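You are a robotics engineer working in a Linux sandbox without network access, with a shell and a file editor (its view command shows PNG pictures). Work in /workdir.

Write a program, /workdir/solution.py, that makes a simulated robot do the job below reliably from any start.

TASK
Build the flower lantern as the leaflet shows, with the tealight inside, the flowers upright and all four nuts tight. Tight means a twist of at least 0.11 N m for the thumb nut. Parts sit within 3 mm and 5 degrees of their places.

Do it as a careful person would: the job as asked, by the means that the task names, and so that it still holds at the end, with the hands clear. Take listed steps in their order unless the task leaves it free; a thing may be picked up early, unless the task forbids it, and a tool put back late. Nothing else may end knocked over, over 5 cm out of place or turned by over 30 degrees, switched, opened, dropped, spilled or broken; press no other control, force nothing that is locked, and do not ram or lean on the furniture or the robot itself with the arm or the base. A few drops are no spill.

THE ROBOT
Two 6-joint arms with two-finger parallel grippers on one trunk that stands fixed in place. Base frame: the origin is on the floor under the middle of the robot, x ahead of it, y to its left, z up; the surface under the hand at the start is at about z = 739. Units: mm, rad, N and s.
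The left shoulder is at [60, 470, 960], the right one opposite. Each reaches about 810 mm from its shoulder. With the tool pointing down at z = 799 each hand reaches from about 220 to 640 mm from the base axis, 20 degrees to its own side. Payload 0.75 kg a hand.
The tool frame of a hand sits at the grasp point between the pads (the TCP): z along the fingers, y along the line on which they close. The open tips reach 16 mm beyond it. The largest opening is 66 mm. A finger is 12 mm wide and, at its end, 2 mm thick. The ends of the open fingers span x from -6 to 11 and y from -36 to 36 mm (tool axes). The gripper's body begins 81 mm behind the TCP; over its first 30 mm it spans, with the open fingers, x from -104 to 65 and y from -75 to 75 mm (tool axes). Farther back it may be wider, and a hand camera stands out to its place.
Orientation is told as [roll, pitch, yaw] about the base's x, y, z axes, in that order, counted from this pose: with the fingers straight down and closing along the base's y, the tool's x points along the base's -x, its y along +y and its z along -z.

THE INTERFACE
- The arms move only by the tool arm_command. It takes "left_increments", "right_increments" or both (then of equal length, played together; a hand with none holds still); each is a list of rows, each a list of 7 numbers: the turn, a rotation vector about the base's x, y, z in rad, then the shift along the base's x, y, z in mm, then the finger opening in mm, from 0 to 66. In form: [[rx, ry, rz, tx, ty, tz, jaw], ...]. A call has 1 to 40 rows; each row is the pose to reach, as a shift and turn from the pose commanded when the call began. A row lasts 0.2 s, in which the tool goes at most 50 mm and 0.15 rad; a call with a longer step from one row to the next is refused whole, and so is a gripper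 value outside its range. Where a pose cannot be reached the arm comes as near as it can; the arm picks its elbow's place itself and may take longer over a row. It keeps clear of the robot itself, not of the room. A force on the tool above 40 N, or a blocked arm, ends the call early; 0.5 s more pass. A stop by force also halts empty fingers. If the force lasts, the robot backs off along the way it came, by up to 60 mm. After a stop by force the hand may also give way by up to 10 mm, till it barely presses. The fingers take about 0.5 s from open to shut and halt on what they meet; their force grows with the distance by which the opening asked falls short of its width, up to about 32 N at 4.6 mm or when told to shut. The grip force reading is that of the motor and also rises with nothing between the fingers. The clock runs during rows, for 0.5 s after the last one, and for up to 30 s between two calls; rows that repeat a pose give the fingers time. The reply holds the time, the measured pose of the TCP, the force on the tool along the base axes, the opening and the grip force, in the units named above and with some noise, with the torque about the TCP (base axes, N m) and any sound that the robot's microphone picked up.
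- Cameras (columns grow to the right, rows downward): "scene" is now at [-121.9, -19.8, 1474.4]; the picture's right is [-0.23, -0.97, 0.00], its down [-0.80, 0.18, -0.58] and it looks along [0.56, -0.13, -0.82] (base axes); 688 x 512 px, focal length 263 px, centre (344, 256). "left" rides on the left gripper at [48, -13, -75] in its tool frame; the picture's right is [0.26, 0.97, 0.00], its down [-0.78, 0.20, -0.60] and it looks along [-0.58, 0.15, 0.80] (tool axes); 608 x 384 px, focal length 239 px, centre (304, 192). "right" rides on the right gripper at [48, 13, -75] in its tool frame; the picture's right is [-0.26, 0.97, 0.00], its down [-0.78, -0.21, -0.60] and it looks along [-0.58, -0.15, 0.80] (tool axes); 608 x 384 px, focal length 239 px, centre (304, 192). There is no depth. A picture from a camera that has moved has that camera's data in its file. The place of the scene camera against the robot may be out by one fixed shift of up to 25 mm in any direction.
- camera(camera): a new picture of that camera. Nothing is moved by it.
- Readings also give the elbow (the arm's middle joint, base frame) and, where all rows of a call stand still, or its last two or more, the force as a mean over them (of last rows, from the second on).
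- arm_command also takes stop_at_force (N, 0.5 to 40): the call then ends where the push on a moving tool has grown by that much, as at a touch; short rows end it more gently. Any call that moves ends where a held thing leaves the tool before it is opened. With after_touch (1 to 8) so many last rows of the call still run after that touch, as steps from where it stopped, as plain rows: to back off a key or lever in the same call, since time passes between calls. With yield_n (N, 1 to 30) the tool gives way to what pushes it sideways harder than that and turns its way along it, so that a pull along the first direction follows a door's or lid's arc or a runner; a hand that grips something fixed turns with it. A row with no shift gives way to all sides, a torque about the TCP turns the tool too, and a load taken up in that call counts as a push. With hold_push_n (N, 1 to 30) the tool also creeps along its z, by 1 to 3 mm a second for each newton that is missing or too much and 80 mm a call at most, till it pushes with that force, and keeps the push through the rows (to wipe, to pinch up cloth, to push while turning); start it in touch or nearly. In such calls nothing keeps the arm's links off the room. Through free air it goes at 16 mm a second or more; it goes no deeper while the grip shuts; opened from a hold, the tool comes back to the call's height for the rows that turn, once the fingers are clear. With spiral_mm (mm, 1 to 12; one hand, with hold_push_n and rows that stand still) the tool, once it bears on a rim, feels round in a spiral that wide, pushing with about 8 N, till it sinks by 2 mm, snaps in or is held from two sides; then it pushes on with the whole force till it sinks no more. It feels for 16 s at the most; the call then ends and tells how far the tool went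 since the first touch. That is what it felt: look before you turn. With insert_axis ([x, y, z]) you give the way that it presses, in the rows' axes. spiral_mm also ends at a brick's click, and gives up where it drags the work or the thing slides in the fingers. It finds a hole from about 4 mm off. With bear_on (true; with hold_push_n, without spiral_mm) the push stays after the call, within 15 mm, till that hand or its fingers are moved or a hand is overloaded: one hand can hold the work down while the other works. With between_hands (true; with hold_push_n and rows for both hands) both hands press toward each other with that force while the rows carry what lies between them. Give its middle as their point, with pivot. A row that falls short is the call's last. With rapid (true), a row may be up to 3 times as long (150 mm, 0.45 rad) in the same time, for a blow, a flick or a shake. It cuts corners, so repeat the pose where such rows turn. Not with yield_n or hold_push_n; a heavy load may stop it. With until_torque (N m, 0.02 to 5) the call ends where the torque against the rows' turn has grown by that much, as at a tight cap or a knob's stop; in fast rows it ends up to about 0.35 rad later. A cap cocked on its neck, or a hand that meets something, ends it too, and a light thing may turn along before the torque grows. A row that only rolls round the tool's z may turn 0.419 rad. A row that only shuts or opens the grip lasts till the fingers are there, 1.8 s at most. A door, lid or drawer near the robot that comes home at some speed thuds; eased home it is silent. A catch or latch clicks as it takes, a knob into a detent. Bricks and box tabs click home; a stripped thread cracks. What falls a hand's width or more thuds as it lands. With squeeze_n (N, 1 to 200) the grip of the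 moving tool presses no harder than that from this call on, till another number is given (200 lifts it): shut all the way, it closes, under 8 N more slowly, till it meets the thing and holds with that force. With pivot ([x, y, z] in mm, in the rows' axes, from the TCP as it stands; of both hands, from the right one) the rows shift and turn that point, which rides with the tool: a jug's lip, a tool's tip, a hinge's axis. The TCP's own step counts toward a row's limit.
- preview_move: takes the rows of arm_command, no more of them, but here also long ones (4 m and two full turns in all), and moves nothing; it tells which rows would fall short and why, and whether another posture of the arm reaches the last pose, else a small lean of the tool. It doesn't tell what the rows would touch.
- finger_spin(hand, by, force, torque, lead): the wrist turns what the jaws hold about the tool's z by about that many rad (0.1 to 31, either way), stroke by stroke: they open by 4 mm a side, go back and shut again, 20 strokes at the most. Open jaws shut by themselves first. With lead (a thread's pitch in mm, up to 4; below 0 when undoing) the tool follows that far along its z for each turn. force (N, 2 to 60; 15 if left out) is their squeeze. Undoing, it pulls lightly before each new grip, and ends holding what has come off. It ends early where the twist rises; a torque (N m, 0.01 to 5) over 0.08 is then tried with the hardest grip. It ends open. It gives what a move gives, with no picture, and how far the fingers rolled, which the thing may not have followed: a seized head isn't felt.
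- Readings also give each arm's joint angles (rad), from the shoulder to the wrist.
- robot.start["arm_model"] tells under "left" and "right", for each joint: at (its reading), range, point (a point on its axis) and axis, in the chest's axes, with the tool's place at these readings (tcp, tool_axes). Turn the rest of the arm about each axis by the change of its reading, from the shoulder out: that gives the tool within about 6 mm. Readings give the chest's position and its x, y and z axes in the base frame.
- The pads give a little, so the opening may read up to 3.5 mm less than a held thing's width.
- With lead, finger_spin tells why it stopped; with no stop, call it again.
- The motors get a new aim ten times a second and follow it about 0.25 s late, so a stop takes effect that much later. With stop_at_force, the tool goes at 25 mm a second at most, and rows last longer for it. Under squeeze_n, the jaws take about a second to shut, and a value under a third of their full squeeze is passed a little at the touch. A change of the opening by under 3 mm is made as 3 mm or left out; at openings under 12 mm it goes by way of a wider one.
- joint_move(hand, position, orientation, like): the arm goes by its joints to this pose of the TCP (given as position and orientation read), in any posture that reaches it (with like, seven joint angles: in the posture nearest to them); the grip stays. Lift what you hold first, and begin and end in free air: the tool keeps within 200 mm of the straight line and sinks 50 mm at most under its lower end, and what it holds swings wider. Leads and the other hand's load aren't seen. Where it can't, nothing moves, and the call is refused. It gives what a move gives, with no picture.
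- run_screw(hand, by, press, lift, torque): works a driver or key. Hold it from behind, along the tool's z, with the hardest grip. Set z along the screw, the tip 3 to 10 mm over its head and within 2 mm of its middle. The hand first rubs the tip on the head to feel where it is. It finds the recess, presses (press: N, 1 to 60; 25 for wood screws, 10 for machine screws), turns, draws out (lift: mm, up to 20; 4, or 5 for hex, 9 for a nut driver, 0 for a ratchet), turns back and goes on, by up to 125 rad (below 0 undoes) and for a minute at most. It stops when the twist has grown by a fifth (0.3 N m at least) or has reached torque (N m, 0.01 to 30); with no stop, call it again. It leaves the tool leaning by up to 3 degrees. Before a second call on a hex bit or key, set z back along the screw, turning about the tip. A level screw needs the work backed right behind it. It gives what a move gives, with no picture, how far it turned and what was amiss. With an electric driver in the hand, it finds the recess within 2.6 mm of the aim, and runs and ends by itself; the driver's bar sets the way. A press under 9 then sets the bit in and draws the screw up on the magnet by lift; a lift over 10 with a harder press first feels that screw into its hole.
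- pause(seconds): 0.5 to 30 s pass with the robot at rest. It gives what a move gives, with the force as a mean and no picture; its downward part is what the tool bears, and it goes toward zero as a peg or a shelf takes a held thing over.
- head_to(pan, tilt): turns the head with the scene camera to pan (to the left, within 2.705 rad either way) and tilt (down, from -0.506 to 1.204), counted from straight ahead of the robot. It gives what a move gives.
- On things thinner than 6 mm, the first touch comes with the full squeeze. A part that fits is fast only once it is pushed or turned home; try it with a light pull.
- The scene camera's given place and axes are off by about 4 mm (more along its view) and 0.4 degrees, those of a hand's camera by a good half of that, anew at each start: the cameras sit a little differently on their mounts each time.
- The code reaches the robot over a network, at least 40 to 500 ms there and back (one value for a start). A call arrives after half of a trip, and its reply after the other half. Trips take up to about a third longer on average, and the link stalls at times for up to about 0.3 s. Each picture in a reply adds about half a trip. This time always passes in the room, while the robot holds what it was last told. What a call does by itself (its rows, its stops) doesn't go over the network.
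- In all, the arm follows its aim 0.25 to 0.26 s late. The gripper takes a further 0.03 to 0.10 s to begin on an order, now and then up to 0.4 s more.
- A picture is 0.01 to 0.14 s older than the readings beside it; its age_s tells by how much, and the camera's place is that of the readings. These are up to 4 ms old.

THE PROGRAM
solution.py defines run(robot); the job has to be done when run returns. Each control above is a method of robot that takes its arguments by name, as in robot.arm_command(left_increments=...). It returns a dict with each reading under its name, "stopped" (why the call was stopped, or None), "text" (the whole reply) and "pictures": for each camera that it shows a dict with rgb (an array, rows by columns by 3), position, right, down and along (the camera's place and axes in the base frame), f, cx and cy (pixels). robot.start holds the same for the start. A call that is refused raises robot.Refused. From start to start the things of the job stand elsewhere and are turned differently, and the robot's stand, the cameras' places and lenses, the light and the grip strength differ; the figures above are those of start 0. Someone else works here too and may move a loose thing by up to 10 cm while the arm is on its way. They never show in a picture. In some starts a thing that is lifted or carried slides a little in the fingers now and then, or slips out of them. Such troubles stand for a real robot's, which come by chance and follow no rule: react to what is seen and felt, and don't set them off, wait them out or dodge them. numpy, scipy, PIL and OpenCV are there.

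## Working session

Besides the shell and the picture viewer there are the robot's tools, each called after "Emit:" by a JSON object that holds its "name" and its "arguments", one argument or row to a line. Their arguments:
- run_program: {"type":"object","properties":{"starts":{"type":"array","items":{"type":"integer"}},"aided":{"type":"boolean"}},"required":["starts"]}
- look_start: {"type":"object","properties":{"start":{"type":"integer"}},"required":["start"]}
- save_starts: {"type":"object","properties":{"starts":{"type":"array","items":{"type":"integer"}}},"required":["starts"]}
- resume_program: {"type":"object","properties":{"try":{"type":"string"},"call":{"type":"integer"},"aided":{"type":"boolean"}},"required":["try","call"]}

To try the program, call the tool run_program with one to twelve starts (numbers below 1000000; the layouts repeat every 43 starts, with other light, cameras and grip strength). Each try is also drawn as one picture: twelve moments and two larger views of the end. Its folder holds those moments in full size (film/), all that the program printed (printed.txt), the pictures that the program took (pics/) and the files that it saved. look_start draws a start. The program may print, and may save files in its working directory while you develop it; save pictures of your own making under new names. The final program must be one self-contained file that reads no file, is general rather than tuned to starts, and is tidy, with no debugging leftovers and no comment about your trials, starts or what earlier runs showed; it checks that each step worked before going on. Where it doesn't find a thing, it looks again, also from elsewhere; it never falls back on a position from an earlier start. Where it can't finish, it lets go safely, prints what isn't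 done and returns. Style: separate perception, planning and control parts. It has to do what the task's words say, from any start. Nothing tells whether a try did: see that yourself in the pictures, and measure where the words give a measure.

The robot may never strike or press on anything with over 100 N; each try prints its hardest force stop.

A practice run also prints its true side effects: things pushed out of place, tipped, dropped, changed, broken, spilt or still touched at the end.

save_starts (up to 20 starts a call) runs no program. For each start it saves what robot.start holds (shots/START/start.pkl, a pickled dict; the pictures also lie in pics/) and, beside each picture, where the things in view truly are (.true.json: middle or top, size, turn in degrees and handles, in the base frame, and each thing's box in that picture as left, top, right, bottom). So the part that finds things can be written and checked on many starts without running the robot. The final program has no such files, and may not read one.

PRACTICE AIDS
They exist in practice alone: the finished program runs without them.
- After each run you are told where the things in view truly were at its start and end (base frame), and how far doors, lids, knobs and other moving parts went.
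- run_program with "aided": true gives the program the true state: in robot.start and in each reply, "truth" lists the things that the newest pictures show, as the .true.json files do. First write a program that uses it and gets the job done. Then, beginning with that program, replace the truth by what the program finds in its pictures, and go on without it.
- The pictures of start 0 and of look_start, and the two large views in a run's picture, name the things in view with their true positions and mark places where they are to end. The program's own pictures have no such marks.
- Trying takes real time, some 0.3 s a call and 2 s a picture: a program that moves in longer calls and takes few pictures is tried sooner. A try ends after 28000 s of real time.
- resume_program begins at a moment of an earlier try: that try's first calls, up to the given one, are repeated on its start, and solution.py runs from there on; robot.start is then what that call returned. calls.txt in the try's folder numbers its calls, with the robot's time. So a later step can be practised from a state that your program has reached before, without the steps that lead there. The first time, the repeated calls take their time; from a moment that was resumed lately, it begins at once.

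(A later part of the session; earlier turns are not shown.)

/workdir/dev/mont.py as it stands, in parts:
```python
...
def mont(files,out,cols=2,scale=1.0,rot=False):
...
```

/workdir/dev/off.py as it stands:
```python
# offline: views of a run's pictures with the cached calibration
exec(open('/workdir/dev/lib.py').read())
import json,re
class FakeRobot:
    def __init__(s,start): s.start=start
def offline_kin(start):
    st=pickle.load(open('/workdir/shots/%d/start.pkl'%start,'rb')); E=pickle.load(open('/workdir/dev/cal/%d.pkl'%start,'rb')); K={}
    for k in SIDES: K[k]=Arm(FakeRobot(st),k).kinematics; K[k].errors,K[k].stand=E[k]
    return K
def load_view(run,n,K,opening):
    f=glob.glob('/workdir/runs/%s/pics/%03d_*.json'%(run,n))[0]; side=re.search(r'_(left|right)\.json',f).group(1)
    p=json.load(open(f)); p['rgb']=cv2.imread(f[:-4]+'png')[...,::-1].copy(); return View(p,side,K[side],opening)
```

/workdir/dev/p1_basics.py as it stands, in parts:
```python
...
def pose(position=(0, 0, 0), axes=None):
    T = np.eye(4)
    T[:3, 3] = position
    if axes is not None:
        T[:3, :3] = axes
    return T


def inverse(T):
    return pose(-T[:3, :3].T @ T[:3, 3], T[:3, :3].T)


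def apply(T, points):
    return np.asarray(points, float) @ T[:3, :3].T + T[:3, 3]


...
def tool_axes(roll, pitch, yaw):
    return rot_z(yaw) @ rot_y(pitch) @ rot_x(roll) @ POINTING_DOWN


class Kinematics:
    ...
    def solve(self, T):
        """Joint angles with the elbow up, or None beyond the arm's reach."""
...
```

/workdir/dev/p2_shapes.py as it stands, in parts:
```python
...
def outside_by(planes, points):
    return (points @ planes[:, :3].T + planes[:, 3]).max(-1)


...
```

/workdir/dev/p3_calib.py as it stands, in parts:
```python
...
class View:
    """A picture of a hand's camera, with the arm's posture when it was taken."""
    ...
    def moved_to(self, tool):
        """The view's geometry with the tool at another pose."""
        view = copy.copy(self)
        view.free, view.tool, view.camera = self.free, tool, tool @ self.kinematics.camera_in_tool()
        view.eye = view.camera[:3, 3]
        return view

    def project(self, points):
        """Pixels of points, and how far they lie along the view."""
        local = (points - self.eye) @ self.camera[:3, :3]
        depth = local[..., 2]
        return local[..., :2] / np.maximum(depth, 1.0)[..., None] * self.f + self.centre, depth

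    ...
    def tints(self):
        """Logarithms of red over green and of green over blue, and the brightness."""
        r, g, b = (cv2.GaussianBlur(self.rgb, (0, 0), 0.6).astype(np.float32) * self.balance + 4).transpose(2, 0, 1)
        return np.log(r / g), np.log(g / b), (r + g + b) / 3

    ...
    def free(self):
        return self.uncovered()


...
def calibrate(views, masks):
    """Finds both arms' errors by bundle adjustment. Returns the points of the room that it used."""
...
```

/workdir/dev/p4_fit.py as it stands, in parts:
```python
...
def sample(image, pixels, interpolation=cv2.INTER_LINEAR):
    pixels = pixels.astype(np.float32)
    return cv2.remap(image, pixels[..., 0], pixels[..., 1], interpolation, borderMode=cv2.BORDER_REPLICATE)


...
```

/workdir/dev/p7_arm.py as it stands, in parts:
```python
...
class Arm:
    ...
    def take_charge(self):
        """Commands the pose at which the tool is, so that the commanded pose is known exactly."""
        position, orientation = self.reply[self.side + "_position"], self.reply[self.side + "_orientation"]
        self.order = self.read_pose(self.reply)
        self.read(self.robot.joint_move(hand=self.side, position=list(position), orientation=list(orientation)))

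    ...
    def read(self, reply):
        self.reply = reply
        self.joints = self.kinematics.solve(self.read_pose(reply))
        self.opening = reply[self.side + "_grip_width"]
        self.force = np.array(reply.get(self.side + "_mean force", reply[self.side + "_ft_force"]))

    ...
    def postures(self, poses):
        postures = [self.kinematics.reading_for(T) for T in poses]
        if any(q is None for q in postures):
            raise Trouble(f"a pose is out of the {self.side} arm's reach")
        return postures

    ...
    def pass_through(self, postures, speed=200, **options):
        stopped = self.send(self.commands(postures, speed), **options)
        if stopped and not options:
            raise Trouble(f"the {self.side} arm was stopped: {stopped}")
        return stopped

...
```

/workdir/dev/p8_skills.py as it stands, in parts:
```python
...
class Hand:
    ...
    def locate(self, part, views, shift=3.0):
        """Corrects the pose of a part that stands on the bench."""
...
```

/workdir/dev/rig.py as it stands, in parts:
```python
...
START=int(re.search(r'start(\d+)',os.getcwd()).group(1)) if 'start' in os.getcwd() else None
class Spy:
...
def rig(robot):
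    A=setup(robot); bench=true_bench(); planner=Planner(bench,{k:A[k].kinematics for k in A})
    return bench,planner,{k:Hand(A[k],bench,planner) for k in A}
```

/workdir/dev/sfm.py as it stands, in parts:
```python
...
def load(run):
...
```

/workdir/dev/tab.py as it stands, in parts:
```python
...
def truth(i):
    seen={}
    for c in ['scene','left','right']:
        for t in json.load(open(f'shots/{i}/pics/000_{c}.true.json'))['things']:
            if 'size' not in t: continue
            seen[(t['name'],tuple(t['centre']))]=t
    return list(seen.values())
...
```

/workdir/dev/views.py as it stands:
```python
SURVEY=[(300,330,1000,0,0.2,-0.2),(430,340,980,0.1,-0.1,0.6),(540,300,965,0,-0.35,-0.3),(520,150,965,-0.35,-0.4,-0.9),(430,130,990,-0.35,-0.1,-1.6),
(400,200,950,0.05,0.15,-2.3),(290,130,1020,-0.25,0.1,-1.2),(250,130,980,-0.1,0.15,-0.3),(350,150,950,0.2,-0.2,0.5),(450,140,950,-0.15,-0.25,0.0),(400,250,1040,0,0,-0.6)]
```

```bash
cd /workdir
export OMP_NUM_THREADS=1 OPENBLAS_NUM_THREADS=1; cat > /tmp/a.py <<'EOF'
exec(open('/workdir/dev/off.py').read())
from views import SURVEY
K=offline_kin(3); v0={s:load_view('010_start3',n,K,66) for s,n in (('left',1),('right',2))}
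print({s:v.side for s,v in v0.items()})
S2=SURVEY+[(240,370,1000,0.1,0.3,0.2),(400,380,990,0,0.1,2.2)]
for S in (SURVEY,S2):
  xs=np.arange(200,701,50); ys=np.arange(0,481,60); P=box(xs,ys,[755]); n=np.zeros(len(P),int)
  for x,y,z,r,p,w in S:
    for k,s in SIDES.items():
        T=pose((x,y*s,z),tool_axes(r*s,p,w*s)); v=v0[k].moved_to(T); px,d=v.project(P)
        n+=(sample(v.free,px[None],cv2.INTER_NEAREST)[0]>0)&(d>60)&(np.linalg.norm(P-v.eye,axis=1)<480)
        if s>0 and S is S2: print(K[k].solve(T))
  print(ys); print(np.c_[xs,n.reshape(len(xs),-1)])
# board colour by camera
from tab import truth
R=[]
for i in range(43):
    st=pickle.load(open('shots/%d/start.pkl'%i,'rb')); b=[t for t in truth(i) if 'board' in t['name']]
    if not b: continue
    for k in SIDES:
        v=View(st['pictures'][k],k,Arm(FakeRobot(st),k).kinematics,66); P=box(np.arange(-130,130,10),np.arange(-300,300,10),[0])+[*b[0]['centre'][:2],750]; px,d=v.project(P)
        ok=(sample(v.free,px[None],cv2.INTER_NEAREST)[0]>0)&(d>60)
        if ok.sum()>300:
            t=v.tints(); m=[np.median(sample(a,px[ok][None])) for a in t]; g=(v.free>0)&(t[2]>100)&(t[2]<245)&(np.hypot(t[0],t[1])<0.22); R.append(m+[np.median(a[g]) for a in t])
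R=np.array(R); print(len(R),np.percentile(R,[0,10,50,90,100],axis=0)); print(np.percentile(R[:,:2]-R[:,3:5],[0,10,50,90,100],axis=0))
EOF
python3 /tmp/a.py
```

```text
Traceback (most recent call last):
  File "/tmp/a.py", line 3, in <module>
    K=offline_kin(3); v0={s:load_view('010_start3',n,K,66) for s,n in (('left',1),('right',2))}
                            ~~~~~~~~~^^^^^^^^^^^^^^^^^^^^^
  File "<string>", line 11, in load_view
IndexError: list index out of range
```

```bash
cd /workdir; export OMP_NUM_THREADS=1 OPENBLAS_NUM_THREADS=1; ls runs/010_start3/pics | head -8; sed -i "s/v0={s:load_view('010_start3',n,K,66) for s,n in (('left',1),('right',2))}/st=pickle.load(open('shots\/3\/start.pkl','rb')); v0={s:View(st['pictures'][s],s,K[s],66) for s in SIDES}/" /tmp/a.py; python3 /tmp/a.py
```

```text
000_left.json
000_left.png
000_right.json
000_right.png
000_scene.json
000_scene.png
002_left.json
002_left.png
{'left': 'left', 'right': 'right'}
[  0  60 120 180 240 300 360 420 480]
[[200   8   7   4   3   2   4   4   3   2]
 [250   9   9   9   4   2   4   4   3   3]
 [300  10   9   9   3   5   4   3   4   4]
 [350  10   8   9   5   4   3   3   4   2]
 [400   8   9  10   7   5   5   4   3   1]
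 [450   8   7   8   9   6   6   5   4   2]
 [500   8  11   8   7   7   6   5   5   2]
 [550  11   9   9  10   7   5   4   5   4]
 [600   6   9   8   8   7   4   4   4   2]
 [650   6   7   6   5   5   2   1   2   2]
 [700   4   4   4   4   3   1   1   1   2]]
[-0.49 -0.12  1.92 -0.06  1.53 -0.28]
[-0.41  0.16  1.65  0.14  1.37 -1.04]
[-0.35  0.32  1.5   0.02  0.97 -0.05]
[-0.44  0.6   1.08 -0.51  1.29  0.64]
[-0.63  0.75  0.7  -0.29  1.92  0.91]
[-0.74  0.27  1.6   0.16  1.23  1.51]
[-0.88  0.29  1.34 -0.21  1.68  0.31]
[-0.97  0.16  1.64 -0.17  1.39 -0.65]
[-0.94  0.4   1.41  0.22  1.51 -1.49]
[-0.72  0.37  1.46  0.06  1.03 -0.73]
[-0.57  0.15  1.44  0.    1.55  0.03]
[-0.42 -0.28  2.1  -0.09  1.62 -0.6 ]
[-0.22 -0.05  1.87 -0.07  1.25 -2.4 ]
[  0  60 120 180 240 300 360 420 480]
[[200   8   7   5   5   4   6   5   5   4]
 [250   9   9  11   6   4   6   5   5   5]
 [300  10   9  10   5   6   5   5   6   6]
 [350  10   8   9   5   5   4   5   6   4]
 [400   8   9  10   7   5   6   6   5   3]
 [450   8   7   8   9   6   6   7   6   4]
 [500   8  11   8   7   7   6   6   7   4]
 [550  11   9   9  10   7   5   5   6   5]
 [600   6   9   8   8   7   4   4   4   2]
 [650   6   7   6   5   5   2   1   2   2]
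 [700   4   4   4   4   3   1   1   1   2]]
73 [[  0.12   0.22  96.03  -0.02  -0.05 150.  ]
 [  0.15   0.25 115.14   0.    -0.03 170.6 ]
 [  0.18   0.28 130.18   0.02   0.   187.67]
 [  0.21   0.32 145.77   0.05   0.03 207.53]
 [  0.29   0.44 162.25   0.13   0.14 215.67]]
[[0.13 0.25]
 [0.14 0.27]
 [0.15 0.28]
 [0.16 0.3 ]
 [0.18 0.31]]
```

```bash
cd /workdir; cat > dev/views.py <<'EOF'
SURVEY=[(240,370,1000,0.1,0.3,0.2),(330,330,1000,0,0.2,-0.2),(430,340,980,0.1,-0.1,0.6),(530,300,965,0,-0.35,-0.3),(510,210,975,0.15,-0.3,0.5),(520,150,965,-0.35,-0.4,-0.9),(430,130,990,-0.35,-0.1,-1.6),
(400,200,950,0.05,0.15,-2.3),(290,130,1020,-0.25,0.1,-1.2),(250,130,980,-0.1,0.15,-0.3),(350,150,950,0.2,-0.2,0.5),(450,140,950,-0.15,-0.25,0.0),(400,300,1010,0,0.1,2.0)]
EOF
cat > solution.py <<'EOF'
exec(open('/workdir/dev/rig.py').read())
def run(robot):
    t0=time.time(); robot=Spy(robot); print('wall',t0%10000)
    A={k:Arm(robot,k) for k in SIDES}; V=[]; P=[]
    for k,s in SIDES.items():
        A[k].take_charge(); A[k].pass_through(A[k].postures([PARKED[k]]))
    for k,s in SIDES.items():
        for x,y,z,r,p,w in SURVEY:
            A[k].pass_through(A[k].postures([pose((x,y*s,z),tool_axes(r*s,p,w*s))])); P.append((k,robot.camera(camera=k)['pictures'][k]))
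        A[k].pass_through(A[k].postures([PARKED[k]]))
    st=dict(robot.start)
    os.makedirs('/workdir/dev/sv',exist_ok=True); pickle.dump((st,P),open('/workdir/dev/sv/%d.pkl'%START,'wb')); print('wall',time.time()%10000,time.time()-t0)
EOF
```

```text
(no output)
```

Emit:
{"name": "run_program", "arguments": {
  "starts": [0,4,6,9,12,15,23,24,11,40],
  "aided": true
}}

```text
start 0: the program ran to its end; ended at 94 s after 58 calls; force stops 0; side effects: none; picture: runs/029_start0/film.png
truly, at the start (base frame, mm): lantern base middle [366.0, -72.0, 810.0], turned -86.0 degrees; battery tealight middle [210.0, -55.0, 763.0], turned 157.0 degrees; lantern roof middle [274.0, 129.0, 771.0], turned -47.0 degrees; grooved post middle [475.0, 155.0, 796.0], turned -90.0 degrees; flower pane middle [445.0, -240.0, 793.0], turned 0.0 degrees; grooved post middle [475.0, 83.0, 796.0], turned -90.0 degrees; flower pane middle [445.0, -296.0, 793.0], turned 0.0 degrees; grooved post middle [400.0, 155.0, 796.0], turned -90.0 degrees; flower pane middle [445.0, -352.0, 793.0], turned 0.0 degrees; grooved post middle [400.0, 83.0, 796.0], turned -90.0 degrees; flower pane middle [445.0, -408.0, 793.0], turned 0.0 degrees; thumb nut middle [362.0, -312.0, 756.0], turned -13.0 degrees; thumb nut middle [512.0, -44.0, 757.0], turned 56.0 degrees; thumb nut middle [337.0, -397.0, 756.0], turned 170.0 degrees; thumb nut middle [272.0, -432.0, 756.0], turned -141.0 degrees; lantern making board middle [375.0, -120.0, 752.0], turned -90.0 degrees
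truly, at the end (base frame, mm): lantern base middle [366.0, -72.0, 810.0], turned -86.0 degrees; battery tealight middle [210.0, -55.0, 763.0], turned 157.0 degrees; lantern roof middle [274.0, 129.0, 771.0], turned -47.0 degrees; grooved post middle [475.0, 155.0, 796.0], turned -90.0 degrees; flower pane middle [445.0, -240.0, 793.0], turned 0.0 degrees; grooved post middle [475.0, 83.0, 796.0], turned -90.0 degrees; flower pane middle [445.0, -296.0, 793.0], turned 0.0 degrees; grooved post middle [400.0, 155.0, 796.0], turned -90.0 degrees; flower pane middle [445.0, -352.0, 793.0], turned 0.0 degrees; grooved post middle [400.0, 83.0, 796.0], turned -90.0 degrees; flower pane middle [445.0, -408.0, 793.0], turned 0.0 degrees; thumb nut middle [362.0, -312.0, 756.0], turned -13.0 degrees; thumb nut middle [337.0, -397.0, 756.0], turned 170.0 degrees; thumb nut middle [272.0, -432.0, 756.0], turned -141.0 degrees; large blue mat middle [305.0, -610.0, 740.0], turned 174.0 degrees; large blue mat middle [580.0, -513.0, 740.0], turned 177.0 degrees
wall 2811.600356578827
wall 2939.0187928676605 127.41844058036804

start 4: the program ran to its end; ended at 91 s after 58 calls; force stops 0; side effects: none; picture: runs/029_start4/film.png
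truly, at the start (base frame, mm): lantern base middle [565.0, -43.0, 810.0], turned -90.0 degrees; battery tealight middle [428.0, -152.0, 768.0], turned 170.0 degrees; lantern roof middle [404.0, 41.0, 771.0], turned 169.0 degrees; grooved post middle [625.0, 255.0, 796.0], turned -90.0 degrees; flower pane middle [595.0, -140.0, 793.0], turned 0.0 degrees; grooved post middle [625.0, 183.0, 796.0], turned -90.0 degrees; flower pane middle [595.0, -196.0, 793.0], turned 0.0 degrees; grooved post middle [550.0, 255.0, 796.0], turned -90.0 degrees; flower pane middle [595.0, -252.0, 793.0], turned 0.0 degrees; grooved post middle [550.0, 183.0, 796.0], turned -90.0 degrees; flower pane middle [595.0, -308.0, 793.0], turned 0.0 degrees; thumb nut middle [385.0, -257.0, 756.0], turned 7.0 degrees; thumb nut middle [521.0, -183.0, 756.0], turned 65.0 degrees; thumb nut middle [460.0, -289.0, 756.0], turned -116.0 degrees; thumb nut middle [396.0, -321.0, 756.0], turned 150.0 degrees; lantern making board middle [525.0, -20.0, 752.0], turned -90.0 degrees
truly, at the end (base frame, mm): lantern base middle [565.0, -43.0, 810.0], turned -90.0 degrees; battery tealight middle [428.0, -152.0, 768.0], turned 170.0 degrees; lantern roof middle [404.0, 41.0, 771.0], turned 169.0 degrees; grooved post middle [625.0, 255.0, 796.0], turned -90.0 degrees; flower pane middle [595.0, -140.0, 793.0], turned 0.0 degrees; grooved post middle [625.0, 183.0, 796.0], turned -90.0 degrees; flower pane middle [595.0, -196.0, 793.0], turned 0.0 degrees; grooved post middle [550.0, 255.0, 796.0], turned -90.0 degrees; flower pane middle [595.0, -252.0, 793.0], turned 0.0 degrees; grooved post middle [550.0, 183.0, 796.0], turned -90.0 degrees; flower pane middle [595.0, -308.0, 793.0], turned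 0.0 degrees; thumb nut middle [385.0, -257.0, 756.0], turned 7.0 degrees; thumb nut middle [521.0, -183.0, 756.0], turned 65.0 degrees; thumb nut middle [460.0, -289.0, 756.0], turned -116.0 degrees; thumb nut middle [396.0, -321.0, 756.0], turned 150.0 degrees; large blue mat middle [455.0, -510.0, 740.0], turned 174.0 degrees
wall 2811.8243577480316
wall 2936.024163007736 124.19981074333191

start 6: the program ran to its end; ended at 89 s after 58 calls; force stops 0; side effects: none; picture: runs/029_start6/film.png
truly, at the start (base frame, mm): lantern base middle [525.0, 80.0, 810.0], turned -90.0 degrees; battery tealight middle [446.0, 413.0, 764.0], turned 38.0 degrees; lantern roof middle [374.0, 100.0, 771.0], turned -61.0 degrees; grooved post middle [575.0, 355.0, 796.0], turned -90.0 degrees; flower pane middle [545.0, -40.0, 793.0], turned 0.0 degrees; grooved post middle [575.0, 283.0, 796.0], turned -90.0 degrees; flower pane middle [545.0, -96.0, 793.0], turned 0.0 degrees; grooved post middle [500.0, 355.0, 796.0], turned -90.0 degrees; flower pane middle [545.0, -152.0, 793.0], turned 0.0 degrees; grooved post middle [500.0, 283.0, 796.0], turned -90.0 degrees; flower pane middle [545.0, -208.0, 793.0], turned 0.0 degrees; thumb nut middle [452.0, -32.0, 756.0], turned 90.0 degrees; thumb nut middle [419.0, -101.0, 756.0], turned 175.0 degrees; thumb nut middle [394.0, -206.0, 756.0], turned -110.0 degrees; thumb nut middle [460.0, -226.0, 756.0], turned -160.0 degrees; lantern making board middle [475.0, 80.0, 752.0], turned -90.0 degrees
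truly, at the end (base frame, mm): lantern base middle [525.0, 80.0, 810.0], turned -90.0 degrees; battery tealight middle [446.0, 413.0, 764.0], turned 38.0 degrees; lantern roof middle [374.0, 100.0, 771.0], turned -61.0 degrees; grooved post middle [575.0, 355.0, 796.0], turned -90.0 degrees; flower pane middle [545.0, -40.0, 793.0], turned 0.0 degrees; grooved post middle [575.0, 283.0, 796.0], turned -90.0 degrees; flower pane middle [545.0, -96.0, 793.0], turned 0.0 degrees; grooved post middle [500.0, 355.0, 796.0], turned -90.0 degrees; flower pane middle [545.0, -152.0, 793.0], turned 0.0 degrees; grooved post middle [500.0, 283.0, 796.0], turned -90.0 degrees; flower pane middle [545.0, -208.0, 793.0], turned 0.0 degrees; thumb nut middle [452.0, -32.0, 756.0], turned 90.0 degrees; thumb nut middle [419.0, -101.0, 756.0], turned 175.0 degrees; thumb nut middle [394.0, -206.0, 756.0], turned -110.0 degrees; thumb nut middle [460.0, -226.0, 756.0], turned -160.0 degrees; large blue mat middle [405.0, -410.0, 740.0], turned 174.0 degrees
wall 2809.3833906650543
wall 2933.961266517639 124.57788062095642

start 9: the program ran to its end; ended at 77 s after 58 calls; force stops 0; side effects: none; picture: runs/029_start9/film.png
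truly, at the start (base frame, mm): lantern base middle [525.0, -20.0, 810.0], turned -90.0 degrees; battery tealight middle [605.0, 105.0, 769.0], turned 139.0 degrees; lantern roof middle [391.0, 191.0, 771.0], turned 33.0 degrees; grooved post middle [575.0, 255.0, 796.0], turned -90.0 degrees; flower pane middle [545.0, -140.0, 793.0], turned 0.0 degrees; grooved post middle [575.0, 183.0, 796.0], turned -90.0 degrees; flower pane middle [545.0, -196.0, 793.0], turned 0.0 degrees; grooved post middle [500.0, 255.0, 796.0], turned -90.0 degrees; flower pane middle [545.0, -252.0, 793.0], turned 0.0 degrees; grooved post middle [500.0, 183.0, 796.0], turned -90.0 degrees; flower pane middle [545.0, -308.0, 793.0], turned 0.0 degrees; thumb nut middle [315.0, -81.0, 745.0], turned 81.0 degrees; thumb nut middle [330.0, -31.0, 756.0], turned -60.0 degrees; thumb nut middle [400.0, -313.0, 756.0], turned -123.0 degrees; thumb nut middle [466.0, -279.0, 756.0], turned 46.0 degrees; lantern making board middle [475.0, -20.0, 752.0], turned -90.0 degrees
truly, at the end (base frame, mm): lantern base middle [525.0, -20.0, 810.0], turned -90.0 degrees; battery tealight middle [605.0, 105.0, 769.0], turned 139.0 degrees; lantern roof middle [391.0, 191.0, 771.0], turned 33.0 degrees; grooved post middle [575.0, 255.0, 796.0], turned -90.0 degrees; flower pane middle [545.0, -140.0, 793.0], turned 0.0 degrees; grooved post middle [575.0, 183.0, 796.0], turned -90.0 degrees; flower pane middle [545.0, -196.0, 793.0], turned 0.0 degrees; grooved post middle [500.0, 255.0, 796.0], turned -90.0 degrees; flower pane middle [545.0, -252.0, 793.0], turned 0.0 degrees; grooved post middle [500.0, 183.0, 796.0], turned -90.0 degrees; flower pane middle [545.0, -308.0, 793.0], turned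 0.0 degrees; thumb nut middle [315.0, -81.0, 745.0], turned 81.0 degrees; thumb nut middle [330.0, -31.0, 756.0], turned -60.0 degrees; thumb nut middle [400.0, -313.0, 756.0], turned -123.0 degrees; thumb nut middle [466.0, -279.0, 756.0], turned 46.0 degrees; large blue mat middle [405.0, -510.0, 740.0], turned 174.0 degrees
wall 2812.8223147392273
wall 2921.989138841629 109.16682744026184

start 12: the program ran to its end; ended at 80 s after 58 calls; force stops 0; side effects: none; picture: runs/029_start12/film.png
truly, at the start (base frame, mm): lantern base middle [451.0, 27.0, 810.0], turned -168.0 degrees; battery tealight middle [464.0, -83.0, 769.0], turned 122.0 degrees; lantern roof middle [356.0, 266.0, 771.0], turned -158.0 degrees; grooved post middle [575.0, 305.0, 796.0], turned -90.0 degrees; flower pane middle [545.0, -90.0, 793.0], turned 0.0 degrees; grooved post middle [575.0, 233.0, 796.0], turned -90.0 degrees; flower pane middle [545.0, -146.0, 793.0], turned 0.0 degrees; grooved post middle [500.0, 305.0, 796.0], turned -90.0 degrees; flower pane middle [545.0, -202.0, 793.0], turned 0.0 degrees; grooved post middle [500.0, 233.0, 796.0], turned -90.0 degrees; flower pane middle [545.0, -258.0, 793.0], turned 0.0 degrees; thumb nut middle [313.0, -301.0, 748.0], turned -63.0 degrees; thumb nut middle [548.0, -36.0, 756.0], turned 161.0 degrees; thumb nut middle [461.0, -177.0, 756.0], turned 104.0 degrees; thumb nut middle [390.0, -169.0, 756.0], turned 24.0 degrees; lantern making board middle [475.0, 30.0, 752.0], turned -90.0 degrees
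truly, at the end (base frame, mm): lantern base middle [451.0, 27.0, 810.0], turned -168.0 degrees; battery tealight middle [464.0, -83.0, 769.0], turned 122.0 degrees; lantern roof middle [356.0, 266.0, 771.0], turned -158.0 degrees; grooved post middle [575.0, 305.0, 796.0], turned -90.0 degrees; flower pane middle [545.0, -90.0, 793.0], turned 0.0 degrees; grooved post middle [575.0, 233.0, 796.0], turned -90.0 degrees; flower pane middle [545.0, -146.0, 793.0], turned 0.0 degrees; grooved post middle [500.0, 305.0, 796.0], turned -90.0 degrees; flower pane middle [545.0, -202.0, 793.0], turned 0.0 degrees; grooved post middle [500.0, 233.0, 796.0], turned -90.0 degrees; flower pane middle [545.0, -258.0, 793.0], turned 0.0 degrees; thumb nut middle [313.0, -301.0, 748.0], turned -63.0 degrees; thumb nut middle [548.0, -36.0, 756.0], turned 161.0 degrees; thumb nut middle [461.0, -177.0, 756.0], turned 104.0 degrees; thumb nut middle [390.0, -169.0, 756.0], turned 24.0 degrees; large blue mat middle [405.0, -460.0, 740.0], turned 174.0 degrees
wall 2844.869158744812
wall 2954.8626687526703 109.99351382255554

start 15: the program ran to its end; ended at 109 s after 58 calls; force stops 0; side effects: none; picture: runs/029_start15/film.png
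truly, at the start (base frame, mm): lantern base middle [425.0, -70.0, 810.0], turned -90.0 degrees; battery tealight middle [506.0, 79.0, 769.0], turned -147.0 degrees; lantern roof middle [273.0, -29.0, 771.0], turned -131.0 degrees; grooved post middle [475.0, 205.0, 796.0], turned -90.0 degrees; flower pane middle [445.0, -190.0, 793.0], turned 0.0 degrees; grooved post middle [475.0, 133.0, 796.0], turned -90.0 degrees; flower pane middle [445.0, -246.0, 793.0], turned 0.0 degrees; grooved post middle [400.0, 205.0, 796.0], turned -90.0 degrees; flower pane middle [445.0, -302.0, 793.0], turned 0.0 degrees; grooved post middle [400.0, 133.0, 796.0], turned -90.0 degrees; flower pane middle [445.0, -358.0, 793.0], turned 0.0 degrees; thumb nut middle [420.0, -409.0, 748.0], turned -155.0 degrees; thumb nut middle [239.0, -244.0, 756.0], turned 103.0 degrees; thumb nut middle [252.0, -346.0, 756.0], turned -75.0 degrees; thumb nut middle [514.0, -271.0, 757.0], turned -83.0 degrees; lantern making board middle [375.0, -70.0, 752.0], turned -90.0 degrees
truly, at the end (base frame, mm): lantern base middle [425.0, -70.0, 810.0], turned -90.0 degrees; battery tealight middle [506.0, 79.0, 769.0], turned -147.0 degrees; lantern roof middle [273.0, -29.0, 771.0], turned -131.0 degrees; grooved post middle [475.0, 205.0, 796.0], turned -90.0 degrees; flower pane middle [445.0, -190.0, 793.0], turned 0.0 degrees; grooved post middle [475.0, 133.0, 796.0], turned -90.0 degrees; flower pane middle [445.0, -246.0, 793.0], turned 0.0 degrees; grooved post middle [400.0, 205.0, 796.0], turned -90.0 degrees; flower pane middle [445.0, -302.0, 793.0], turned 0.0 degrees; grooved post middle [400.0, 133.0, 796.0], turned -90.0 degrees; flower pane middle [445.0, -358.0, 793.0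], turned 0.0 degrees; thumb nut middle [420.0, -409.0, 748.0], turned -155.0 degrees; thumb nut middle [239.0, -244.0, 756.0], turned 103.0 degrees; thumb nut middle [252.0, -346.0, 756.0], turned -75.0 degrees; large blue mat middle [305.0, -560.0, 740.0], turned 174.0 degrees; large blue mat middle [580.0, -463.0, 740.0], turned 177.0 degrees
wall 2840.4188747406006
wall 2978.0085442066193 137.58967447280884

start 23: the program ran to its end; ended at 88 s after 58 calls; force stops 0; side effects: none; picture: runs/029_start23/film.png
truly, at the start (base frame, mm): lantern base middle [425.0, -20.0, 810.0], turned -90.0 degrees; battery tealight middle [540.0, -110.0, 765.0], turned -177.0 degrees; lantern roof middle [305.0, 281.0, 771.0], turned 19.0 degrees; grooved post middle [475.0, 255.0, 796.0], turned -90.0 degrees; flower pane middle [445.0, -140.0, 793.0], turned 0.0 degrees; grooved post middle [475.0, 183.0, 796.0], turned -90.0 degrees; flower pane middle [445.0, -196.0, 793.0], turned 0.0 degrees; grooved post middle [400.0, 255.0, 796.0], turned -90.0 degrees; flower pane middle [445.0, -252.0, 793.0], turned 0.0 degrees; grooved post middle [400.0, 183.0, 796.0], turned -90.0 degrees; flower pane middle [445.0, -308.0, 793.0], turned 0.0 degrees; thumb nut middle [217.0, -113.0, 750.0], turned 86.0 degrees; thumb nut middle [380.0, -118.0, 756.0], turned 48.0 degrees; thumb nut middle [538.0, -252.0, 751.0], turned -89.0 degrees; thumb nut middle [538.0, -297.0, 751.0], turned -84.0 degrees; lantern making board middle [375.0, -20.0, 752.0], turned -90.0 degrees
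truly, at the end (base frame, mm): lantern base middle [425.0, -20.0, 810.0], turned -90.0 degrees; battery tealight middle [540.0, -110.0, 765.0], turned -177.0 degrees; lantern roof middle [305.0, 281.0, 771.0], turned 19.0 degrees; grooved post middle [475.0, 255.0, 796.0], turned -90.0 degrees; flower pane middle [445.0, -140.0, 793.0], turned 0.0 degrees; grooved post middle [475.0, 183.0, 796.0], turned -90.0 degrees; flower pane middle [445.0, -196.0, 793.0], turned 0.0 degrees; grooved post middle [400.0, 255.0, 796.0], turned -90.0 degrees; flower pane middle [445.0, -252.0, 793.0], turned 0.0 degrees; grooved post middle [400.0, 183.0, 796.0], turned -90.0 degrees; flower pane middle [445.0, -308.0, 793.0], turned 0.0 degrees; thumb nut middle [217.0, -113.0, 750.0], turned 86.0 degrees; thumb nut middle [380.0, -118.0, 756.0], turned 48.0 degrees; thumb nut middle [538.0, -252.0, 751.0], turned -89.0 degrees; thumb nut middle [538.0, -297.0, 751.0], turned -84.0 degrees; large blue mat middle [305.0, -510.0, 740.0], turned 174.0 degrees
wall 2877.050931453705
wall 2989.6931619644165 112.64223408699036

start 24: the program ran to its end; ended at 91 s after 58 calls; force stops 0; side effects: none; picture: runs/029_start24/film.png
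truly, at the start (base frame, mm): lantern base middle [460.0, -2.0, 810.0], turned -14.0 degrees; battery tealight middle [587.0, 189.0, 766.0], turned 38.0 degrees; lantern roof middle [342.0, 288.0, 771.0], turned -73.0 degrees; grooved post middle [525.0, 305.0, 796.0], turned -90.0 degrees; flower pane middle [495.0, -90.0, 793.0], turned 0.0 degrees; grooved post middle [525.0, 233.0, 796.0], turned -90.0 degrees; flower pane middle [495.0, -146.0, 793.0], turned 0.0 degrees; grooved post middle [450.0, 305.0, 796.0], turned -90.0 degrees; flower pane middle [495.0, -202.0, 793.0], turned 0.0 degrees; grooved post middle [450.0, 233.0, 796.0], turned -90.0 degrees; flower pane middle [495.0, -258.0, 793.0], turned 0.0 degrees; thumb nut middle [329.0, 22.0, 756.0], turned -105.0 degrees; thumb nut middle [573.0, -37.0, 757.0], turned -54.0 degrees; thumb nut middle [425.0, -247.0, 756.0], turned -17.0 degrees; thumb nut middle [605.0, -272.0, 747.0], turned 111.0 degrees; lantern making board middle [425.0, 30.0, 752.0], turned -90.0 degrees
truly, at the end (base frame, mm): lantern base middle [460.0, -2.0, 810.0], turned -14.0 degrees; battery tealight middle [587.0, 189.0, 766.0], turned 38.0 degrees; lantern roof middle [342.0, 288.0, 771.0], turned -73.0 degrees; grooved post middle [525.0, 305.0, 796.0], turned -90.0 degrees; flower pane middle [495.0, -90.0, 793.0], turned 0.0 degrees; grooved post middle [525.0, 233.0, 796.0], turned -90.0 degrees; flower pane middle [495.0, -146.0, 793.0], turned 0.0 degrees; grooved post middle [450.0, 305.0, 796.0], turned -90.0 degrees; flower pane middle [495.0, -202.0, 793.0], turned 0.0 degrees; grooved post middle [450.0, 233.0, 796.0], turned -90.0 degrees; flower pane middle [495.0, -258.0, 793.0], turned 0.0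 degrees; thumb nut middle [329.0, 22.0, 756.0], turned -105.0 degrees; thumb nut middle [573.0, -37.0, 757.0], turned -54.0 degrees; thumb nut middle [425.0, -247.0, 756.0], turned -17.0 degrees; thumb nut middle [605.0, -272.0, 747.0], turned 111.0 degrees; large blue mat middle [355.0, -460.0, 740.0], turned 174.0 degrees
wall 2841.6639947891235
wall 2964.257342815399 122.59335136413574

start 11: the program ran to its end; ended at 79 s after 58 calls; force stops 0; side effects: none; picture: runs/029_start11/film.png
truly, at the start (base frame, mm): lantern base middle [525.0, -70.0, 810.0], turned -90.0 degrees; battery tealight middle [634.0, 245.0, 767.0], turned -130.0 degrees; lantern roof middle [395.0, 116.0, 771.0], turned -133.0 degrees; grooved post middle [575.0, 205.0, 796.0], turned -90.0 degrees; flower pane middle [545.0, -190.0, 793.0], turned 0.0 degrees; grooved post middle [575.0, 133.0, 796.0], turned -90.0 degrees; flower pane middle [545.0, -246.0, 793.0], turned 0.0 degrees; grooved post middle [500.0, 205.0, 796.0], turned -90.0 degrees; flower pane middle [545.0, -302.0, 793.0], turned 0.0 degrees; grooved post middle [500.0, 133.0, 796.0], turned -90.0 degrees; flower pane middle [545.0, -358.0, 793.0], turned 0.0 degrees; thumb nut middle [476.0, -167.0, 756.0], turned -72.0 degrees; thumb nut middle [372.0, -121.0, 756.0], turned 118.0 degrees; thumb nut middle [474.0, -355.0, 756.0], turned -71.0 degrees; thumb nut middle [380.0, -369.0, 756.0], turned -109.0 degrees; lantern making board middle [475.0, -70.0, 752.0], turned -90.0 degrees
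truly, at the end (base frame, mm): lantern base middle [525.0, -70.0, 810.0], turned -90.0 degrees; battery tealight middle [634.0, 245.0, 767.0], turned -130.0 degrees; lantern roof middle [395.0, 116.0, 771.0], turned -133.0 degrees; grooved post middle [575.0, 205.0, 796.0], turned -90.0 degrees; flower pane middle [545.0, -190.0, 793.0], turned 0.0 degrees; grooved post middle [575.0, 133.0, 796.0], turned -90.0 degrees; flower pane middle [545.0, -246.0, 793.0], turned 0.0 degrees; grooved post middle [500.0, 205.0, 796.0], turned -90.0 degrees; flower pane middle [545.0, -302.0, 793.0], turned 0.0 degrees; grooved post middle [500.0, 133.0, 796.0], turned -90.0 degrees; flower pane middle [545.0, -358.0, 793.0], turned 0.0 degrees; thumb nut middle [476.0, -167.0, 756.0], turned -72.0 degrees; thumb nut middle [372.0, -121.0, 756.0], turned 118.0 degrees; thumb nut middle [474.0, -355.0, 756.0], turned -71.0 degrees; thumb nut middle [380.0, -369.0, 756.0], turned -109.0 degrees; large blue mat middle [405.0, -560.0, 740.0], turned 174.0 degrees
wall 2873.962771654129
wall 2974.656816959381 100.69404888153076

start 40: the program ran to its end; ended at 93 s after 58 calls; force stops 0; side effects: none; picture: runs/029_start40/film.png
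truly, at the start (base frame, mm): lantern base middle [475.0, 30.0, 810.0], turned -90.0 degrees; battery tealight middle [542.0, 364.0, 764.0], turned 35.0 degrees; lantern roof middle [325.0, 274.0, 771.0], turned 159.0 degrees; grooved post middle [525.0, 305.0, 796.0], turned -90.0 degrees; flower pane middle [495.0, -90.0, 793.0], turned 0.0 degrees; grooved post middle [525.0, 233.0, 796.0], turned -90.0 degrees; flower pane middle [495.0, -146.0, 793.0], turned 0.0 degrees; grooved post middle [450.0, 305.0, 796.0], turned -90.0 degrees; flower pane middle [495.0, -202.0, 793.0], turned 0.0 degrees; grooved post middle [450.0, 233.0, 796.0], turned -90.0 degrees; flower pane middle [495.0, -258.0, 793.0], turned 0.0 degrees; thumb nut middle [281.0, -308.0, 748.0], turned 22.0 degrees; thumb nut middle [332.0, 72.0, 756.0], turned 69.0 degrees; thumb nut middle [406.0, -203.0, 756.0], turned -76.0 degrees; thumb nut middle [349.0, -175.0, 756.0], turned -142.0 degrees; lantern making board middle [425.0, 30.0, 752.0], turned -90.0 degrees
truly, at the end (base frame, mm): lantern base middle [475.0, 30.0, 810.0], turned -90.0 degrees; battery tealight middle [542.0, 364.0, 764.0], turned 35.0 degrees; lantern roof middle [325.0, 274.0, 771.0], turned 159.0 degrees; grooved post middle [525.0, 305.0, 796.0], turned -90.0 degrees; flower pane middle [495.0, -90.0, 793.0], turned 0.0 degrees; grooved post middle [525.0, 233.0, 796.0], turned -90.0 degrees; flower pane middle [495.0, -146.0, 793.0], turned 0.0 degrees; grooved post middle [450.0, 305.0, 796.0], turned -90.0 degrees; flower pane middle [495.0, -202.0, 793.0], turned 0.0 degrees; grooved post middle [450.0, 233.0, 796.0], turned -90.0 degrees; flower pane middle [495.0, -258.0, 793.0], turned 0.0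 degrees; thumb nut middle [281.0, -308.0, 748.0], turned 22.0 degrees; thumb nut middle [332.0, 72.0, 756.0], turned 69.0 degrees; thumb nut middle [406.0, -203.0, 756.0], turned -76.0 degrees; thumb nut middle [349.0, -175.0, 756.0], turned -142.0 degrees; large blue mat middle [355.0, -460.0, 740.0], turned 174.0 degrees
wall 2840.6147282123566
wall 2964.4892904758453 123.87456583976746
```

```bash
cd /workdir; ls dev/sv; grep -h wall runs/029*/printed.txt runs/03*/printed.txt
```

```text
0.pkl
11.pkl
12.pkl
15.pkl
23.pkl
24.pkl
4.pkl
40.pkl
6.pkl
9.pkl
wall 2811.600356578827
wall 2939.0187928676605 127.41844058036804
wall 2873.962771654129
wall 2974.656816959381 100.69404888153076
wall 2844.869158744812
wall 2954.8626687526703 109.99351382255554
wall 2840.4188747406006
wall 2978.0085442066193 137.58967447280884
wall 2877.050931453705
wall 2989.6931619644165 112.64223408699036
wall 2841.6639947891235
wall 2964.257342815399 122.59335136413574
wall 2811.8243577480316
wall 2936.024163007736 124.19981074333191
wall 2840.6147282123566
wall 2964.4892904758453 123.87456583976746
wall 2809.3833906650543
wall 2933.961266517639 124.57788062095642
wall 2812.8223147392273
wall 2921.989138841629 109.16682744026184grep: runs/03*/printed.txt: No such file or directory
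```

```bash
cd /workdir
cat > dev/p5z_find.py <<'EOF'


# ======================================================================================
# Perception: finding the board and the parts
# ======================================================================================

TABLE = 739.0


def white_balance(views):
    """The gains that make the pale, nearly grey things in one camera's views neutral."""
    pixels = np.vstack([view.rgb[::4, ::4][view.free[::4, ::4] > 0] for view in views]).astype(np.float32)
    pixels = pixels[(pixels.min(1) > 90) & (pixels.max(1) < 250)]
    gains = np.ones(3, np.float32)
    for allowed in (0.25, 0.12, 0.08):
        tints = np.diff(np.log(pixels * gains), axis=1)
        pale = np.median(pixels[np.linalg.norm(tints, axis=1) < allowed], 0)
        gains = 188 / pale
    return gains


class Votes:
    """How far the views agree that each point of a grid has each colour."""

    def __init__(self, views, low, high, step):
        self.step = step
        self.points = np.mgrid[tuple(slice(a, b, step) for a, b in zip(low, high))].transpose(3, 1, 2, 0).astype(np.float32)
        self.shares = np.zeros((len(COLOURS), *self.points.shape[:3]), np.float32)
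        weights = np.full(self.points.shape[:3], 0.3, np.float32)
        for view in views:
            colours = view.colours
            for level, points in enumerate(self.points):
                pixels, depth = view.project(points)
                weight = sample(view.free, pixels, cv2.INTER_NEAREST) * (depth > 60) * np.clip(300 / depth.clip(1), 0, 1.5) ** 2
                weights[level] += weight
                for shares, colour in zip(self.shares, colours[:-1]):
                    shares[level] += weight * sample(colour, pixels) / 255
        self.shares /= weights

    def match(self, shape, axes, foot):
        """For each place of the grid's plan, how well the shape fits there with these axes and
        with its origin at the height foot."""
        middle = axes @ shape.middle
        half = int(shape.bound / self.step) + 3
        plan = np.mgrid[-half:half + 1, -half:half + 1, 0:1][..., 0].transpose(1, 2, 0) * self.step
        inner, outer = np.zeros((2, *self.points.shape[1:3]))
        counts = np.full(2, 1e-6)
        for shares, height in zip(self.shares[COLOURS.index(shape.colour)], self.points[:, 0, 0, 2]):
            if abs(height - foot - middle[2]) < shape.bound + 10:
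                local = (plan + middle * [1, 1, 0] + UP * (height - foot)) @ axes
                outside = np.min([outside_by(planes, local) for planes in shape.solids], 0)
                for k, (total, mask) in enumerate(((inner, outside < 0.4), (outer, (outside > 5) & (outside < 11) & (height > foot)))):
                    if mask.any():
                        total += cv2.filter2D(shares, -1, mask.astype(np.float32), borderType=cv2.BORDER_CONSTANT)
                        counts[k] += mask.sum()
        return inner / counts[0] - 0.8 * outer / counts[1]

    def forget(self, part):
        """Takes out the votes that a known part accounts for."""
        near = np.linalg.norm(self.points - part.middle, axis=-1) < part.shape.bound + 8
        local = apply(inverse(part.pose), self.points[near])
        margin = 12 if part.shape is BASE else 5
        near[near] = np.min([outside_by(planes, local) for planes in part.shape.solids], 0) < margin
        self.shares[:, near] = 0
EOF
cat > dev/svload.py <<'EOF'
exec(open('/workdir/dev/off.py').read())
from tab import truth
def survey_views(n):
    st,P=pickle.load(open('/workdir/dev/sv/%d.pkl'%n,'rb')); K={k:Arm(FakeRobot(st),k).kinematics for k in SIDES}
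    V=[View(p,k,K[k],66) for k,p in P]
    for k in K:
        g=white_balance([v for v in V if v.side==k])
        for v in V:
            if v.side==k: v.balance=g
    fn='/workdir/dev/sv/%d_cal.pkl'%n
    if not os.path.exists(fn):
        t=time.time(); pts=calibrate(V,[v.free for v in V]); print('cal %.1fs'%(time.time()-t),len(pts)); pickle.dump({k:K[k].errors for k in K},open(fn,'wb'))
    E=pickle.load(open(fn,'rb'))
    for k in K: K[k].errors=E[k]
    for v in V: v.locate()
    return K,V
STARTS=[0,4,6,9,11,12,15,23,24,40]
EOF
export OMP_NUM_THREADS=1 OPENBLAS_NUM_THREADS=1; cat > /tmp/a.py <<'EOF'
exec(open('/workdir/dev/svload.py').read())
ims=[]
for n in STARTS:
    K,V=survey_views(n); print(n,V[0].balance,V[-1].balance)
    t=time.time(); vo=Votes(V,(140,-520,750),(760,520,751),4.0); print(time.time()-t)
    c=vo.shares[:,0]; pal=np.array([[0,60,160],[255,80,255],[0,255,255],[160,160,160],[40,200,40]],np.float32)
    im=np.clip(np.tensordot(c[[0,1,3,4,5]].transpose(1,2,0),pal,1),0,255).astype(np.uint8)[::-1,::-1]
    ims.append(cv2.resize(im,None,fx=1.7,fy=1.7))
mont(ims,'/tmp/run.png',4)
EOF
python3 /tmp/a.py
```

```text
cal 19.1s 294
0 [1.12 1.15 1.13] [1.04 1.09 1.11]
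0.4630248546600342
cal 12.4s 202
4 [0.96 0.97 0.95] [1.   1.01 0.99]
0.48067760467529297
cal 18.4s 154
6 [0.92 0.94 0.94] [1.18 1.21 1.21]
0.5580601692199707
cal 17.1s 135
9 [0.97 0.99 0.98] [0.96 0.99 0.99]
0.40815186500549316
cal 19.0s 179
11 [1.01 1.03 1.03] [1.04 1.09 1.09]
0.38667750358581543
cal 18.5s 91
12 [0.92 0.94 0.93] [1.3  1.3  1.27]
0.39743781089782715
cal 16.9s 349
15 [1.14 1.15 1.15] [1.06 1.09 1.13]
0.3925313949584961
cal 11.4s 171
23 [1.12 1.17 1.15] [1.15 1.18 1.17]
0.5372447967529297
cal 18.7s 187
24 [1.01 1.05 1.03] [1.15 1.15 1.11]
0.47407102584838867
cal 12.9s 140
40 [0.99 1.09 1.15] [1.11 1.15 1.15]
0.37152528762817383
```

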